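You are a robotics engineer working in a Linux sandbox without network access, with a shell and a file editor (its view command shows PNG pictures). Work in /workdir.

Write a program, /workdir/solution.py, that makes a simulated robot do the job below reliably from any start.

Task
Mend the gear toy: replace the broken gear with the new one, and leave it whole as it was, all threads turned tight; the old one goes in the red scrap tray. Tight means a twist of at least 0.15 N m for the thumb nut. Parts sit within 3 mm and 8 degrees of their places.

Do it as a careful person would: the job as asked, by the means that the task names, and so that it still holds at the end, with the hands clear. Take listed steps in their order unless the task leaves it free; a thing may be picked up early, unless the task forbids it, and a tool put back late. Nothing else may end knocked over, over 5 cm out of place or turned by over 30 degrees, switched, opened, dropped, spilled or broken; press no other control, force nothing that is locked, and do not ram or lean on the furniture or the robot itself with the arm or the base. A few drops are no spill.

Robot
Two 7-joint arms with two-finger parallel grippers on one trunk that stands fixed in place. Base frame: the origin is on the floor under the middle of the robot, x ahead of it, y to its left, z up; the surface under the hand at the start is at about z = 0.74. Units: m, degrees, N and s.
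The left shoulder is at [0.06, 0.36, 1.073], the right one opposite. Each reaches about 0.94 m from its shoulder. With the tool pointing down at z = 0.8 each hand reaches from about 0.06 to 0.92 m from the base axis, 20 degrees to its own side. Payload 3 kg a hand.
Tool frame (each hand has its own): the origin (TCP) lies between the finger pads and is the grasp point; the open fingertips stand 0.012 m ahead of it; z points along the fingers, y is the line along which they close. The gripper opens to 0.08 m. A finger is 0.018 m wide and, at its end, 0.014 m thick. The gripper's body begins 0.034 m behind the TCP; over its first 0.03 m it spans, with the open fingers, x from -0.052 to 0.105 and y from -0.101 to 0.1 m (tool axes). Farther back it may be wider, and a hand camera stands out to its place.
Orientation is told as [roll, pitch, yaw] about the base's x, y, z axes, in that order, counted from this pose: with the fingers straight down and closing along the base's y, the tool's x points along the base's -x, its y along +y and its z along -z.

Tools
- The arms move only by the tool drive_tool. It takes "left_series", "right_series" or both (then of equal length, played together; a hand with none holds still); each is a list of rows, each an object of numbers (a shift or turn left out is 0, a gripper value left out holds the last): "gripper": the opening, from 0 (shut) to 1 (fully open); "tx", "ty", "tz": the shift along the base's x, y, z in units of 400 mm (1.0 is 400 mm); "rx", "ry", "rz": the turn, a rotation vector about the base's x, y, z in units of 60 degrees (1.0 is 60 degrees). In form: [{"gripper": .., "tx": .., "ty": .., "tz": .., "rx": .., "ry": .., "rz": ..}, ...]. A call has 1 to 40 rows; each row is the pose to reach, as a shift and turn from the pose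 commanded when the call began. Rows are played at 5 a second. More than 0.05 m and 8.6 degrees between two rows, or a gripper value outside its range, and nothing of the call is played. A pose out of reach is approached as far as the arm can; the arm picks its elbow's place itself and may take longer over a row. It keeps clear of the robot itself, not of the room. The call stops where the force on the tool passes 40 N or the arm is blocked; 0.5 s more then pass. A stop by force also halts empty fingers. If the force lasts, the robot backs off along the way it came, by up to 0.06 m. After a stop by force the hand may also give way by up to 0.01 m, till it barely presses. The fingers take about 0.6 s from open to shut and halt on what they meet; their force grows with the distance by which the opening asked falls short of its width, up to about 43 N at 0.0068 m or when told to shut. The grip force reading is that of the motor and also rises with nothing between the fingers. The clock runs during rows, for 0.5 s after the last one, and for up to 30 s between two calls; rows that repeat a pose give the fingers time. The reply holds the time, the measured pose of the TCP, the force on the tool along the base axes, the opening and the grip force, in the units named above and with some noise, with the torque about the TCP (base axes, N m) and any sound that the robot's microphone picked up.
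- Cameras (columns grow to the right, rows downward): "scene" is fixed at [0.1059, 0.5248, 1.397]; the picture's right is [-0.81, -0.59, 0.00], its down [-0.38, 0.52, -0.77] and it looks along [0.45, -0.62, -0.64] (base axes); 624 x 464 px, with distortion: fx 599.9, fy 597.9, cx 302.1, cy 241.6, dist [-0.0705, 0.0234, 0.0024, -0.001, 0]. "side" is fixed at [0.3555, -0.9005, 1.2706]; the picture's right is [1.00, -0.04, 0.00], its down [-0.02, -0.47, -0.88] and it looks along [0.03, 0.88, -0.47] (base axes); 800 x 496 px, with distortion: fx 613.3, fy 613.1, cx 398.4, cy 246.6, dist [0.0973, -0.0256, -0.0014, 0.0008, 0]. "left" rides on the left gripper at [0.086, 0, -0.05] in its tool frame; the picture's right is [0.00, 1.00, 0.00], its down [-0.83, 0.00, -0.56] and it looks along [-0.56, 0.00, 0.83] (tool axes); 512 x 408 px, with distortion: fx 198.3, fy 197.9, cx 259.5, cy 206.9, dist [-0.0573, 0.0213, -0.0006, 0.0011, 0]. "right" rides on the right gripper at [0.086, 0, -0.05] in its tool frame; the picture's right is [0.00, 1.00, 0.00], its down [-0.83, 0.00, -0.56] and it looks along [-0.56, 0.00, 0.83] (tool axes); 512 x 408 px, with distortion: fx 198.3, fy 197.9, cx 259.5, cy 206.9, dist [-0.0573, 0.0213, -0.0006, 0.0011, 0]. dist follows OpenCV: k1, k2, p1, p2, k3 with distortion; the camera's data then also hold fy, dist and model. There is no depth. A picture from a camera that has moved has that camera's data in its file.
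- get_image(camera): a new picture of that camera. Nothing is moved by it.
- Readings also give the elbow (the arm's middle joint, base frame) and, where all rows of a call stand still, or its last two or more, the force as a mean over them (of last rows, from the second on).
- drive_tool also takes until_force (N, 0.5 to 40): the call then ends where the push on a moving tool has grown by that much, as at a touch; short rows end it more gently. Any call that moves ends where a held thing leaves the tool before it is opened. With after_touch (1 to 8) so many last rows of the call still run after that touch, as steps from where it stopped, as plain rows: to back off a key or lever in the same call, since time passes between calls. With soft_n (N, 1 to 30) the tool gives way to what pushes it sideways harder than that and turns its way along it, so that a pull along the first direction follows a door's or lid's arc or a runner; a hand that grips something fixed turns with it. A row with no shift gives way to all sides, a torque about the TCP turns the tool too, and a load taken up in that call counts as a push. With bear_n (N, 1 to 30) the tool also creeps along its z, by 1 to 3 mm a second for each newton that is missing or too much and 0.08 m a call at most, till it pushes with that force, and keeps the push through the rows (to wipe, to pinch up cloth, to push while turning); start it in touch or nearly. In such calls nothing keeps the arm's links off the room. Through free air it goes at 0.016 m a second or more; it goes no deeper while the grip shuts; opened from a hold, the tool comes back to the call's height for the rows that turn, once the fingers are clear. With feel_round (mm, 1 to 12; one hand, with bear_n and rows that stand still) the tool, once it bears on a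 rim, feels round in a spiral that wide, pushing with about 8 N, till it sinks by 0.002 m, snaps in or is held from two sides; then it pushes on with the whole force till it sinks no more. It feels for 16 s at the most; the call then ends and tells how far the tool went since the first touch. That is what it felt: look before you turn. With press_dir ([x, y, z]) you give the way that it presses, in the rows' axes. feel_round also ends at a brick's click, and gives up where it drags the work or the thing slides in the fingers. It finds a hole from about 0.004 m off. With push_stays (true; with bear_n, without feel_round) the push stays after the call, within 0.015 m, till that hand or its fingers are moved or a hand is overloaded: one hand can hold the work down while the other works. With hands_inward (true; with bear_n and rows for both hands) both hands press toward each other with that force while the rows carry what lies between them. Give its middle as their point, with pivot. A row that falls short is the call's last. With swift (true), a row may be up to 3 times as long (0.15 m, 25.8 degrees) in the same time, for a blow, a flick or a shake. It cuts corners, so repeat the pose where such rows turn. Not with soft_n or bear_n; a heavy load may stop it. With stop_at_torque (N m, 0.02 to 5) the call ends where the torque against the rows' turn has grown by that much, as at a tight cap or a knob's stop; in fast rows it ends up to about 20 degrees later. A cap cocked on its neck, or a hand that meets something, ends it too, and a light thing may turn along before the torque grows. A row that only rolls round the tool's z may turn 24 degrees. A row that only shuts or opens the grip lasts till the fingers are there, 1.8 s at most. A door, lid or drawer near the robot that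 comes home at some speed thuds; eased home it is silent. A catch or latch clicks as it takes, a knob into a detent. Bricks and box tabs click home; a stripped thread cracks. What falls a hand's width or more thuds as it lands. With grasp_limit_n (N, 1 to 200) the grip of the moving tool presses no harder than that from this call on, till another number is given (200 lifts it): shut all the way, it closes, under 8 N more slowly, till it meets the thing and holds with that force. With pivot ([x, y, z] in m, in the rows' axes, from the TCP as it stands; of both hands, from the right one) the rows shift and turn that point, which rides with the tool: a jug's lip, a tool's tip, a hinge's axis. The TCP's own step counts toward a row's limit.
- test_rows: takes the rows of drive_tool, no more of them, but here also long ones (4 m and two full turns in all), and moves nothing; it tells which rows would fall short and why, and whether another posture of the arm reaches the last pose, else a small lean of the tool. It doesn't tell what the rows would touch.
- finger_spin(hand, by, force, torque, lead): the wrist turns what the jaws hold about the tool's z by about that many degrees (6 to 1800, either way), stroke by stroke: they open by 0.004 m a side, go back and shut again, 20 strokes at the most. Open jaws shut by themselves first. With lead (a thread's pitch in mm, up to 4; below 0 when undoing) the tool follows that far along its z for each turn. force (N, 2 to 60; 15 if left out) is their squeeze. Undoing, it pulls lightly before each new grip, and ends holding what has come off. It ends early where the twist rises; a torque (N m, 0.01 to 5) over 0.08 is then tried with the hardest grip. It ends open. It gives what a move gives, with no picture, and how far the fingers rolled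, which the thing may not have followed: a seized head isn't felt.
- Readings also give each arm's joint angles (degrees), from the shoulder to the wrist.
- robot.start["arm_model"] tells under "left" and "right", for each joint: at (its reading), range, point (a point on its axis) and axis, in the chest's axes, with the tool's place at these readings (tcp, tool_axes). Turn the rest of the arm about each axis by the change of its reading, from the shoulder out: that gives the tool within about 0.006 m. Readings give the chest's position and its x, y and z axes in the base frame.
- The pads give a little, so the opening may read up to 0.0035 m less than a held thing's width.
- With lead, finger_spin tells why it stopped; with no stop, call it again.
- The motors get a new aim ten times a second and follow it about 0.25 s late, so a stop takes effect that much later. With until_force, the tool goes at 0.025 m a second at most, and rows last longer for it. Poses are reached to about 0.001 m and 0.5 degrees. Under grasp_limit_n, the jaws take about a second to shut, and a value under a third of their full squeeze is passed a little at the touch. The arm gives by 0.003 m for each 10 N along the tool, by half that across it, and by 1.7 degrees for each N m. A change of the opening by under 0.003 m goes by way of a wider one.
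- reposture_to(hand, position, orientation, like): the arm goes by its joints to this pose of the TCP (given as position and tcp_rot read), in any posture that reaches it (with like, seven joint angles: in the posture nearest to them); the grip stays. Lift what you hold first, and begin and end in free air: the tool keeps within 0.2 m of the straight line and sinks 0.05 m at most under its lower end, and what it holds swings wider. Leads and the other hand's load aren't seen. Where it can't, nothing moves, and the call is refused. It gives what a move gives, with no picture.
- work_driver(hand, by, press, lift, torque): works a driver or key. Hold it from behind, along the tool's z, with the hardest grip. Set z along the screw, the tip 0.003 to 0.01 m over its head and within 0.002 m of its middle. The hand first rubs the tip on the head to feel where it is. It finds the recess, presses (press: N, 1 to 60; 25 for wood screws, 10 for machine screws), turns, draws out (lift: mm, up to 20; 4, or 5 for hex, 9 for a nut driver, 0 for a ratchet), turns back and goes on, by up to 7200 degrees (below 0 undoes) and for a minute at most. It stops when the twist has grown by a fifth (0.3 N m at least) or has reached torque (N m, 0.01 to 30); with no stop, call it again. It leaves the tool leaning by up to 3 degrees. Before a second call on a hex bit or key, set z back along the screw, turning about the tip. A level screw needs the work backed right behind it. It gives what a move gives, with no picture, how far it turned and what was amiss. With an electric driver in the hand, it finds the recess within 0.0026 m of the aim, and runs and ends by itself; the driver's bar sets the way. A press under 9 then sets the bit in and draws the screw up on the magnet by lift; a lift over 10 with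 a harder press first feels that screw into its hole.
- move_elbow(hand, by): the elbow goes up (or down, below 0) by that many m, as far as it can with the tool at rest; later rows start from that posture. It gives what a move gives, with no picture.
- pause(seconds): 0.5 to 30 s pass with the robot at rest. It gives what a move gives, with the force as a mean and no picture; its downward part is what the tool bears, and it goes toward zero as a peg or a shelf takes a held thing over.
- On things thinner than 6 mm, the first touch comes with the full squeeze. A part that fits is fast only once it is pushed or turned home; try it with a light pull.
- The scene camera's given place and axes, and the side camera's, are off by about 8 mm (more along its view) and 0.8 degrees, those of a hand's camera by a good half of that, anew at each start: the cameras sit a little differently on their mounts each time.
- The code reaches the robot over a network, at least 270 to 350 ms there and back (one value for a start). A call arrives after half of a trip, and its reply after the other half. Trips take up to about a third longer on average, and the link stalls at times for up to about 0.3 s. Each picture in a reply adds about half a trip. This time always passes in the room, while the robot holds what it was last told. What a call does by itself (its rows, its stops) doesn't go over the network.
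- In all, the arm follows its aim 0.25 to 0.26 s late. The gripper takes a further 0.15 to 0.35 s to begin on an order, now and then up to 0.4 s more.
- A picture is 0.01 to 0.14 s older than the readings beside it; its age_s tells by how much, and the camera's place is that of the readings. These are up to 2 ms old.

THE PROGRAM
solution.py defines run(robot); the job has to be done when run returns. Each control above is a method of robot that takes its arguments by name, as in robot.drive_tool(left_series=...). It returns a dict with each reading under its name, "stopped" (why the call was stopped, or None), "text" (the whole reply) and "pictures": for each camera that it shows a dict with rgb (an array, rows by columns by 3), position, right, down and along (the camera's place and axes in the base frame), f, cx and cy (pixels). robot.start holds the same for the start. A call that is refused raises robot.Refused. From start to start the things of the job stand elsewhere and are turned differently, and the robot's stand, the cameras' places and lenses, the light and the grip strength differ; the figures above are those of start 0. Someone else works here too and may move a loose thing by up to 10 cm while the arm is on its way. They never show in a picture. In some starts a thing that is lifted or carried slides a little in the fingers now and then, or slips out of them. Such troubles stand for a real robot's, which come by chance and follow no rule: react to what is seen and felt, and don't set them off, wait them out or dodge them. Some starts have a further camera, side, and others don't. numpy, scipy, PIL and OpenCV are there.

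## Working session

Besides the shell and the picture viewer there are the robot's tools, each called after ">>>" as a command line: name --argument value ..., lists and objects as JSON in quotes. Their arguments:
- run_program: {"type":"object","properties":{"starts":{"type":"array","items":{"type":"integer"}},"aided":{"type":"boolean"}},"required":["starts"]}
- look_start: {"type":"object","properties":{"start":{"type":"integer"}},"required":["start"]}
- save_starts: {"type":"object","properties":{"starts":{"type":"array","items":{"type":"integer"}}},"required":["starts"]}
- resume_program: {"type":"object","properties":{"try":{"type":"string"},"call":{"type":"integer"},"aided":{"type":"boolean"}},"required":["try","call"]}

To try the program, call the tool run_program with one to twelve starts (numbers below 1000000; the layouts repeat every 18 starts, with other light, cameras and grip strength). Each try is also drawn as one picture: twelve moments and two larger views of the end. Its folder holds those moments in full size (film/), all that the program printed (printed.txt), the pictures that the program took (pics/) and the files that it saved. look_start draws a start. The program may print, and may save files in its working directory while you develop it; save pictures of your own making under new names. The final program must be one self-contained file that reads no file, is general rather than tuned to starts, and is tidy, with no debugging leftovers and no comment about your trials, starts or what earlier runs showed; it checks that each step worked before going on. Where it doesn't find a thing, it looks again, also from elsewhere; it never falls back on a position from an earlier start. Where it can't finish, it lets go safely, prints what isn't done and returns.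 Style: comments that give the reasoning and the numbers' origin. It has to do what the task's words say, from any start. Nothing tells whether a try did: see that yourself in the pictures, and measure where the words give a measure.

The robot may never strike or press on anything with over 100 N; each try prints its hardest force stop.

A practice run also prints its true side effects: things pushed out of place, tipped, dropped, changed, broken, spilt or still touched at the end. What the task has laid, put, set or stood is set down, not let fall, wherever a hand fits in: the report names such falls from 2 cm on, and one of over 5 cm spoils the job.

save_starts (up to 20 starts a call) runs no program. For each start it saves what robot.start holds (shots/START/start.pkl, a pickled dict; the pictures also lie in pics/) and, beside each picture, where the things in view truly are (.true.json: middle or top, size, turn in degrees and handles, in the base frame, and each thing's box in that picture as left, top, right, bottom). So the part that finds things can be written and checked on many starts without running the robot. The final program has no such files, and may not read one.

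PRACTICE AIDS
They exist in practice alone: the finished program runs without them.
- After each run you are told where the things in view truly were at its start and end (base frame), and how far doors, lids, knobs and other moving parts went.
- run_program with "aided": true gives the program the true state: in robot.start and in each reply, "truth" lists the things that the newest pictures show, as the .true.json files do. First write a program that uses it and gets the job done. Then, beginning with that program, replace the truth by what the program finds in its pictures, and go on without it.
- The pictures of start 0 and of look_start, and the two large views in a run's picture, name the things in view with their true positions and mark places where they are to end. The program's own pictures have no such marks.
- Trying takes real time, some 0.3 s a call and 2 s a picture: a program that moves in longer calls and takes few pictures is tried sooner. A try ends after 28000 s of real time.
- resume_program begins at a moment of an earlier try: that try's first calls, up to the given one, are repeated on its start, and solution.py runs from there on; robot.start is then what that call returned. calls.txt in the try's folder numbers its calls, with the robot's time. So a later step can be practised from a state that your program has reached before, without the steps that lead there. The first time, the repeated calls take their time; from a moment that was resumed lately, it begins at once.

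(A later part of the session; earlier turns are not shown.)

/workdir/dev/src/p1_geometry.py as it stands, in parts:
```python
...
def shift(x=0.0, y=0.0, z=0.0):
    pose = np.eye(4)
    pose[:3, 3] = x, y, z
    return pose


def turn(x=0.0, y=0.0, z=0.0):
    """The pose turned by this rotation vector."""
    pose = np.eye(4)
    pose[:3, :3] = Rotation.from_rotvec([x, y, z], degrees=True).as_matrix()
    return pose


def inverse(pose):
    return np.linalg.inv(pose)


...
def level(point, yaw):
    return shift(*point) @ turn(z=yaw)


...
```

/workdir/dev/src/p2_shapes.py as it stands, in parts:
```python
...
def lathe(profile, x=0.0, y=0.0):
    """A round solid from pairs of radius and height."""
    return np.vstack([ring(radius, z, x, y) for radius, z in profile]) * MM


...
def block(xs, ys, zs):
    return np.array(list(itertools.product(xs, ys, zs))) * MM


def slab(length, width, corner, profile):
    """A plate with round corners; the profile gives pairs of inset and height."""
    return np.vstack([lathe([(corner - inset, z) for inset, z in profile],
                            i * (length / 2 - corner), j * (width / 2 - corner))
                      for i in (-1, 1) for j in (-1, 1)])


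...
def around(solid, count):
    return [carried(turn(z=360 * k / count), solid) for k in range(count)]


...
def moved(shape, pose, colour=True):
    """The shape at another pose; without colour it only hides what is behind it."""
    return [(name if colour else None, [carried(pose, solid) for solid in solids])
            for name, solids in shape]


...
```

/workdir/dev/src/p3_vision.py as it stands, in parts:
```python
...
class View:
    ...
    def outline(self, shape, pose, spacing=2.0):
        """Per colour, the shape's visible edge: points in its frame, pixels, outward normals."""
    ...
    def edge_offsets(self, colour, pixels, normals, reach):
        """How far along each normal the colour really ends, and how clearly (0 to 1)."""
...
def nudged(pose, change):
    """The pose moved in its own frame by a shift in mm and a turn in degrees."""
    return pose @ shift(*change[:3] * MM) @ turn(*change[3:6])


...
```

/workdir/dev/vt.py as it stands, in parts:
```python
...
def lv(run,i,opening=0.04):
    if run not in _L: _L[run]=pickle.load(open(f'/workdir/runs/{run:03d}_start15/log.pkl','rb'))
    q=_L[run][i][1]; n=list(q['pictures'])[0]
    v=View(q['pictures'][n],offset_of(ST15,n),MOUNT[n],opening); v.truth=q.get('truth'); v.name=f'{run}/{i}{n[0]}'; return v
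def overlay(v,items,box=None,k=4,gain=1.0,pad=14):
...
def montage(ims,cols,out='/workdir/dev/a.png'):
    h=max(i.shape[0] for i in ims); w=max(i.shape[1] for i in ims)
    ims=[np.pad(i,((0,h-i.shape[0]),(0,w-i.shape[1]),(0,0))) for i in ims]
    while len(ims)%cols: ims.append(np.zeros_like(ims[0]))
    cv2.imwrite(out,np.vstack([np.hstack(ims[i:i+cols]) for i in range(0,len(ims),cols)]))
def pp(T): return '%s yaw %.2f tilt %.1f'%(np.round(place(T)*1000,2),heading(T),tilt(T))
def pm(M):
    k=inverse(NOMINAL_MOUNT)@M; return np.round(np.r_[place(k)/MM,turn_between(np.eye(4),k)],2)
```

View /workdir/dev/a.png

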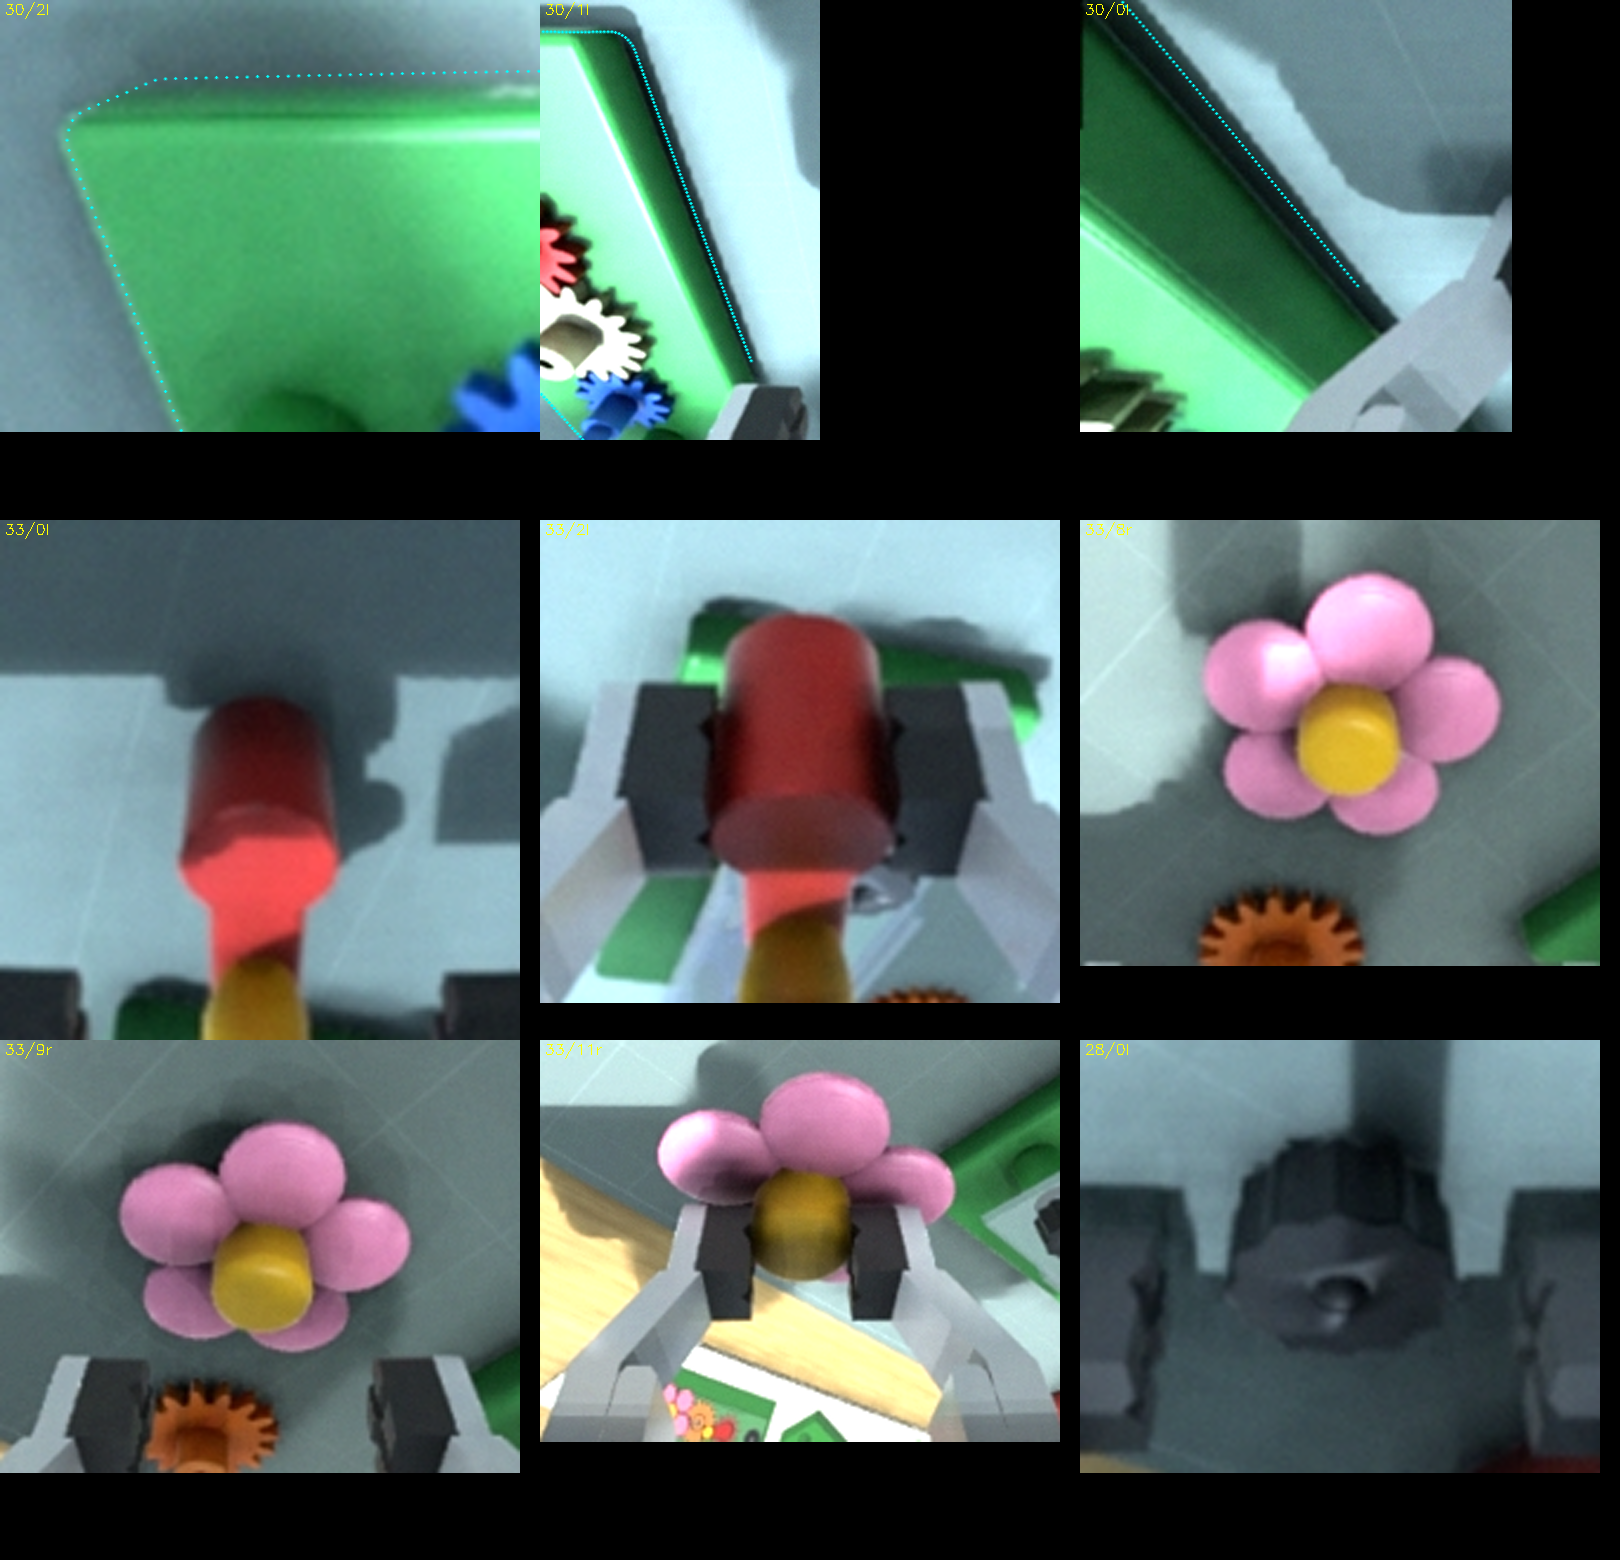

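```bash
cd /workdir; cat >> dev/vt.py <<'EOF'
from scipy.spatial import cKDTree
def shapefit(build,th,items,mounts=(),iters=(4,3,2,2),verbose=True):
    """th: dict name->(value,sigma). items: [ [views,pose,spread,extra(th)->shape or None] ]; mounts: list of lists of views sharing a free mount"""
    names=list(th); x0=[th[n][0] for n in names]; sg=[th[n][1] for n in names]
    for it in items: x0+=[0]*6; sg+=list(it[2])
    for m in mounts: x0+=list(pm(m[0].mount)); sg+=[10,10,10,2,2,2]
    x0=np.array(x0,float); sg=np.array(sg,float); x=x0.copy(); free=np.flatnonzero(sg); n=len(names); nm=n+6*len(items)
    def setup(x):
        for k,m in enumerate(mounts):
            for v in m: v.mount=nudged(NOMINAL_MOUNT,x[nm+6*k:nm+6*k+6])
        P=dict(zip(names,x)); return [((it[3] if len(it)>3 else build)(P),nudged(it[1],x[n+6*k:n+6*k+6])) for k,it in enumerate(items)]
    for reach in iters:
        S=setup(x); M=[]
        for k,(it,(sh,T)) in enumerate(zip(items,S)):
            for v in it[0]:
                for c,_,px,nn in v.outline(sh,T):
                    o,cl=v.edge_offsets(c,px,nn,reach); M.append((k,v,c,px+o[:,None]*nn,np.clip((cl-.1)/.25,0,1),px))
        def res(x,only=None):
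            S=setup(x); out=[]; cache={}
            for j,(k,v,c,seen,cl,px) in enumerate(M):
                if only is not None and not only(k,v): out.append(base[j]); continue
                if (k,id(v)) not in cache: cache[k,id(v)]=v.outline(*S[k],spacing=0.5)
                E=[e for e in cache[k,id(v)] if e[0]==c]; P=np.vstack([e[2] for e in E]); N=np.vstack([e[3] for e in E])
                i=cKDTree(P).query(px)[1]; out.append(((P[i]-seen)*N[i]).sum(1))
            return out
        base=res(x); r=np.concatenate(base); w0=np.concatenate([m[4] for m in M]); Jm=[]
        for i in free:
            d=np.zeros(len(x)); h=min(0.2,sg[i]/5); d[i]=h
            only=None if i<n else (lambda k,v:k==(i-n)//6) if i<nm else (lambda k,v:v in mounts[(i-nm)//6])
            Jm.append(np.clip((np.concatenate(res(x+d,only))-r)/h,-6,6))
        Jm=np.array(Jm).T; s=np.zeros(len(free))
        for wd in(.6,.4,.3,.25,.25):
            w=w0/(1+((r+Jm@s)/(wd*reach))**2)**2; A=(Jm.T*w)@Jm+np.diag(sg[free]**-2.); s=-np.linalg.solve(A,(Jm.T*w)@r+(x-x0)[free]/sg[free]**2)
        x[free]+=s
    e=r+Jm@s; sd=np.zeros(len(x)); sd[free]=np.sqrt(np.diag(np.linalg.inv(A))); S=setup(x)
    if verbose:
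        print('rms %.3f inl %.2f'%(np.sqrt((w*e*e).sum()/w.sum()),np.mean(w0*(abs(e)<1))),' '.join('%s=%.2f(%.2f)'%(k,x[i],sd[i]) for i,k in enumerate(names)))
        for sh,T in S: print('  ',pp(T))
        for m in mounts: print('  mount',pm(m[0].mount))
    return S
EOF
cat > dev/t3.py <<'EOF'
exec(open('/workdir/dev/vt.py').read())
L=[lv(30,2),lv(30,3),lv(30,4),lv(30,5),lv(31,0),lv(31,1),lv(30,1,0.068),lv(30,10),lv(30,6),lv(30,0,.068)]
Rr=[lv(31,2),lv(31,5,.017),lv(31,6,.017),lv(31,7,.017)]
GE=moved([(None,SMALL_GEAR)],shift(-.042,0,.019))+moved([(None,SMALL_GEAR)],shift(.042,0,.019))
T=level([.3813,-.0891,.749],-89.9)
U,s=fit(Rr,BASE+POSTS+GE,T,(.01,.01,.01,0,0,.01),reaches=(14,10,8,5,3,2,2),calibrate=True); print(pm(Rr[0].mount),s)
def build(P):
    a=np.radians([0,22.5,45,67.5,90]); f=P['f']; g=P['g']
    prof=[(f*(1-np.cos(q)),P['top']-f+f*np.sin(q)) for q in a]+[(g*(1-np.cos(q)),P['bot']+g-g*np.sin(q)) for q in a]
    return [("green",[slab(P['l'],P['w'],P['c'],prof)])]+POSTS+GE
th=dict(l=(210,.3),w=(100,.3),c=(5,2),top=(18,.01),bot=(3,3),f=(2.5,2),g=(2.5,2))
S=shapefit(build,th,[[L+Rr,T,(3,3,0,0,0,1)]],[L,Rr],iters=(5,4,3,2,2))
for v in L+Rr:
    U,s=fit([v],*S[0]); print(v.name,pp(U),round(s,2))
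pickle.dump({'left':L[0].mount,'right':Rr[0].mount},open('/workdir/dev/mount15.pkl','wb'))
EOF
time python dev/t3.py
```

```text
[-0.06  5.67 -5.85 -0.16  0.21  0.16] 0.8644902110099792
rms 0.237 inl 0.94 l=209.68(0.11) w=99.43(0.11) c=3.81(0.18) top=18.00(0.01) bot=0.97(0.29) f=4.20(0.24) g=2.50(0.53)
   [381.69 -89.08 749.  ] yaw -89.72 tilt 0.0
  mount [-0.52  0.69  1.62  0.61  0.06 -0.05]
  mount [-0.9   5.1  -3.82  0.03  0.31  0.18]
30/2l [381.74 -89.14 749.  ] yaw -89.72 tilt 0.0 0.79
30/3l [381.38 -89.13 749.  ] yaw -89.72 tilt 0.0 1.0
30/4l [381.74 -89.08 749.  ] yaw -89.75 tilt 0.0 0.96
30/5l [381.68 -89.11 749.  ] yaw -89.67 tilt 0.0 1.0
31/0l [381.82 -88.98 749.  ] yaw -89.73 tilt 0.0 1.0
31/1l [381.58 -88.95 749.  ] yaw -89.75 tilt 0.0 0.77
30/1l [381.65 -89.28 749.  ] yaw -89.65 tilt 0.0 0.96
30/10l [376.07 -89.85 749.  ] yaw -90.29 tilt 0.0 0.98
30/6l [381.58 -88.86 749.  ] yaw -89.84 tilt 0.0 0.99
30/0l [381.37 -89.07 749.  ] yaw -90.14 tilt 0.0 0.99
31/2r [381.45 -89.02 749.  ] yaw -89.61 tilt 0.0 0.99
31/5r [381.8  -88.91 749.  ] yaw -89.63 tilt 0.0 0.99
31/6r [381.77 -88.92 749.  ] yaw -89.71 tilt 0.0 0.98
31/7r [381.63 -89.13 749.  ] yaw -89.69 tilt 0.0 1.0
real	0m13.452s
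user	0m13.915s
sys	0m0.192s
```

```bash
cd /workdir; cat > dev/t4.py <<'EOF'
exec(open('/workdir/dev/vt.py').read())
L=[lv(30,2),lv(30,3),lv(30,4),lv(30,5),lv(30,1,0.068),lv(30,6),lv(30,0,.068)]; L2=[lv(31,0),lv(31,1)]
Rr=[lv(31,2),lv(31,5,.017),lv(31,6,.017)]
GE=moved([(None,SMALL_GEAR)],shift(-.042,0,.019))+moved([(None,SMALL_GEAR)],shift(.042,0,.019))
T=level([.3817,-.0891,.749],-89.72)
def base(P):
    a=np.radians([0,22.5,45,67.5,90]); f=g=P['r']
    prof=[(f*(1-np.cos(q)),P['top']-f+f*np.sin(q)) for q in a]+[(g*(1-np.cos(q)),P['bot']+g-g*np.sin(q)) for q in a]
    return [("green",[slab(P['l'],P['w'],P['r']+.01,prof)])]+POSTS+GE
def gear(n,P,k):
    root,tip,top=P[k+'root'],P[k+'tip'],P['th']
    tooth=np.vstack([block([r],[-h,h],[0,top]) for r,h in ((root-1,P[k+'h0']),((root+tip)/2,P[k+'h1']),(tip,P[k+'h2']))])
    return [rod(root,0,top)]+around(tooth,n)
def small(c,occ):
    def f(P): return [(c,gear(12,P,'s')+[rod(6.3,0,21),rod(P['r2'],0,29),lathe([(P['r3'],0),(P['r3'],P['z3']-1),(P['r3']-1,P['z3'])])])]+occ
    return f
big=lambda P:[('orange',gear(16,P,'b')+[rod(P['hub'],0,P['hz'])])]
th=dict(l=(210,.3),w=(100,.3),r=(4,2),top=(18,1),bot=(0,1),th=(7,2),sroot=(14.3,1),stip=(20.5,1),sh0=(2.5,1),sh1=(2.1,1),sh2=(.9,1),broot=(20.3,1),btip=(26.5,1),bh0=(2.5,1),bh1=(2.1,1),bh2=(.9,1),r2=(4,1),r3=(3.2,1),z3=(40,.5),hub=(8.7,1),hz=(20,.5))
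red=T@shift(-.042,0,.019)@turn(z=17.5); blue=T@shift(.042,0,.019)@turn(z=15); N=[lv(31,2),lv(31,3),lv(31,4)]
held=[lv(31,5,.017),lv(31,6,.017)]
items=[[L+L2+Rr,T,(3,3,0,0,0,1)],[L2+[L[0],L[2],Rr[0]],red,(1,1,.05,0,0,5),small('red',[])],[L2+[L[0],L[2]]+Rr,blue,(1,1,.05,0,0,5),small('blue',[])],[[Rr[0]]+N[1:],level([.494,-.236,.749],116),(3,3,.05,0,0,5),big]]
S=shapefit(base,th,items,[L+L2,Rr+N[1:]],iters=(4,3,2,2))
for sh,U in S[1:3]: print(pp(inverse(S[0][1])@U))
pickle.dump({'left':L[0].mount,'right':Rr[0].mount},open('/workdir/dev/mount15.pkl','wb'))
montage([overlay(L2[1],S[1:3],k=800),overlay(L2[0],S[1:3],k=500),overlay(N[1],S[3:],k=500),overlay(N[2],S[3:],k=500)],2)
EOF
time python dev/t4.py
```

```text
rms 0.239 inl 0.83 l=209.49(0.10) w=99.42(0.10) r=3.78(0.21) top=16.94(0.16) bot=-0.45(0.14) th=5.55(0.12) sroot=14.62(0.09) stip=20.18(0.08) sh0=2.27(0.16) sh1=2.12(0.08) sh2=1.05(0.09) broot=20.07(0.22) btip=26.29(0.14) bh0=2.24(0.30) bh1=1.61(0.17) bh2=0.72(0.15) r2=5.11(0.09) r3=3.49(0.09) z3=39.39(0.14) hub=8.61(0.70) hz=19.96(0.44)
   [381.7  -89.12 749.  ] yaw -89.75 tilt 0.0
   [381.93 -47.03 768.01] yaw -72.33 tilt 0.0
   [ 382.36 -131.17  768.  ] yaw -74.98 tilt 0.0
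   [ 493.47 -236.37  749.  ] yaw 115.27 tilt 0.0
  mount [-0.37  0.66  2.42  0.74  0.02 -0.06]
  mount [-0.69  4.79 -3.27  0.1   0.27  0.16]
[-42.09   0.42  19.01] yaw 17.42 tilt 0.0
[42.05  0.47 19.  ] yaw 14.77 tilt 0.0
real	0m23.688s
user	0m23.990s
sys	0m0.243s
```

View /workdir/dev/a.png

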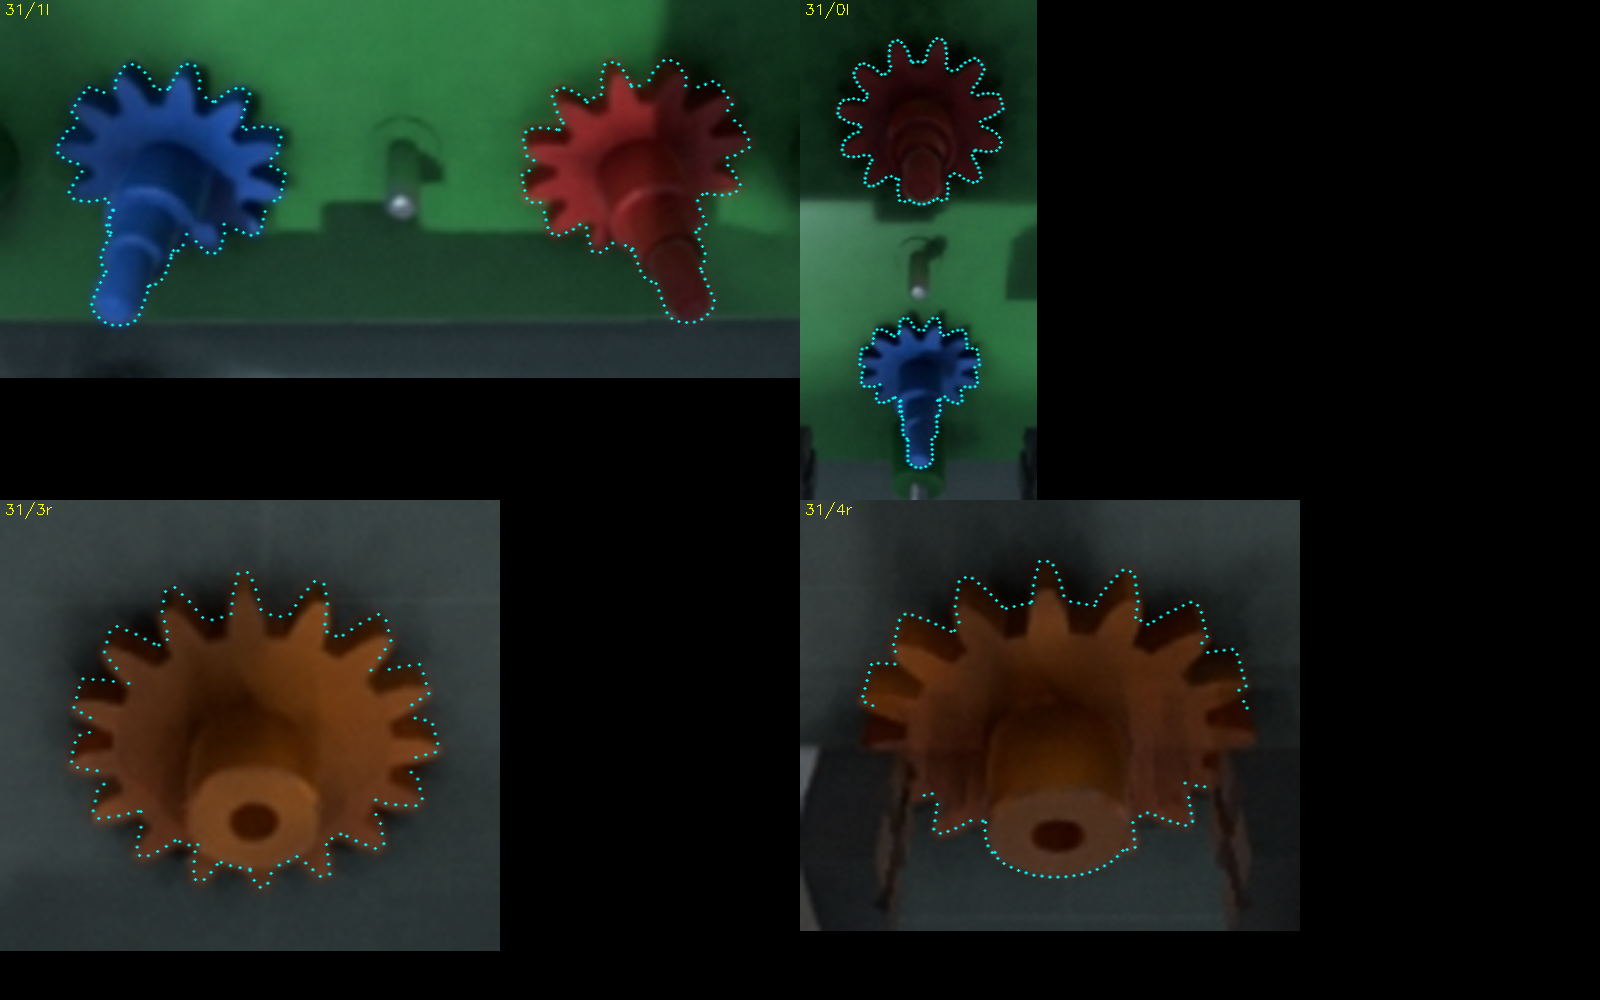

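```bash
cd /workdir; ls; ls dev dev/src; wc -l dev/src/*; cat dev/src/p1_geometry.py; nproc; free -g
```

```text
dev
pics
runs
shots
solution.py
start0
dev:
a.png
b.png
c.png
col.py
lay.py
layouts.pkl
lib0.py
m_left.png
m_right.png
m_scene.png
m_side.png
mont.py
mount15.pkl
src
summ.py
t1.py
t2.py
t3.py
t4.py
tile.py
vt.py
z.png

dev/src:
p1_geometry.py
p2_shapes.py
p3_vision.py
   71 dev/src/p1_geometry.py
   69 dev/src/p2_shapes.py
  225 dev/src/p3_vision.py
  365 total
import itertools

import cv2
import numpy as np
from scipy.spatial.transform import Rotation

# ---------------------------------------------------------------------------
# Poses. A pose is a 4 x 4 matrix; lengths are in m and angles in degrees.
# ---------------------------------------------------------------------------

MM = 0.001
FINGERS_DOWN = np.diag([-1.0, 1.0, -1.0, 1.0])  # the tool at roll, pitch and yaw 0


def shift(x=0.0, y=0.0, z=0.0):
    pose = np.eye(4)
    pose[:3, 3] = x, y, z
    return pose


def turn(x=0.0, y=0.0, z=0.0):
    """The pose turned by this rotation vector."""
    pose = np.eye(4)
    pose[:3, :3] = Rotation.from_rotvec([x, y, z], degrees=True).as_matrix()
    return pose


def inverse(pose):
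    return np.linalg.inv(pose)


def carried(pose, points):
    return np.asarray(points) @ pose[:3, :3].T + pose[:3, 3]


def place(pose):
    return pose[:3, 3].copy()


def heading(pose):
    """The direction of the pose's x axis, seen from above."""
    return float(np.degrees(np.arctan2(pose[1, 0], pose[0, 0])))


def tilt(pose):
    return float(np.degrees(np.arccos(np.clip(pose[2, 2], -1, 1))))


def turn_between(start, end):
    """The rotation vector, in base axes, that takes one pose to the other."""
    return Rotation.from_matrix(end[:3, :3] @ start[:3, :3].T).as_rotvec(degrees=True)


def wrap(angle, period=360.0):
    return (angle + period / 2) % period - period / 2


def level(point, yaw):
    return shift(*point) @ turn(z=yaw)


def tool_pose(point, yaw, lean=0.0):
    """Fingers down at a point; with lean > 0 the hand's back leans to its camera's side."""
    return level(point, yaw) @ turn(y=-lean) @ FINGERS_DOWN


def tool_yaw(pose):
    """Taken from the closing line, which a lean leaves alone."""
    return float(np.degrees(np.arctan2(-pose[0, 1], pose[1, 1])))


2
               total        used        free      shared  buff/cache   available
Mem:               3           0           3           0           0           3
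Swap:              0           0           0
```

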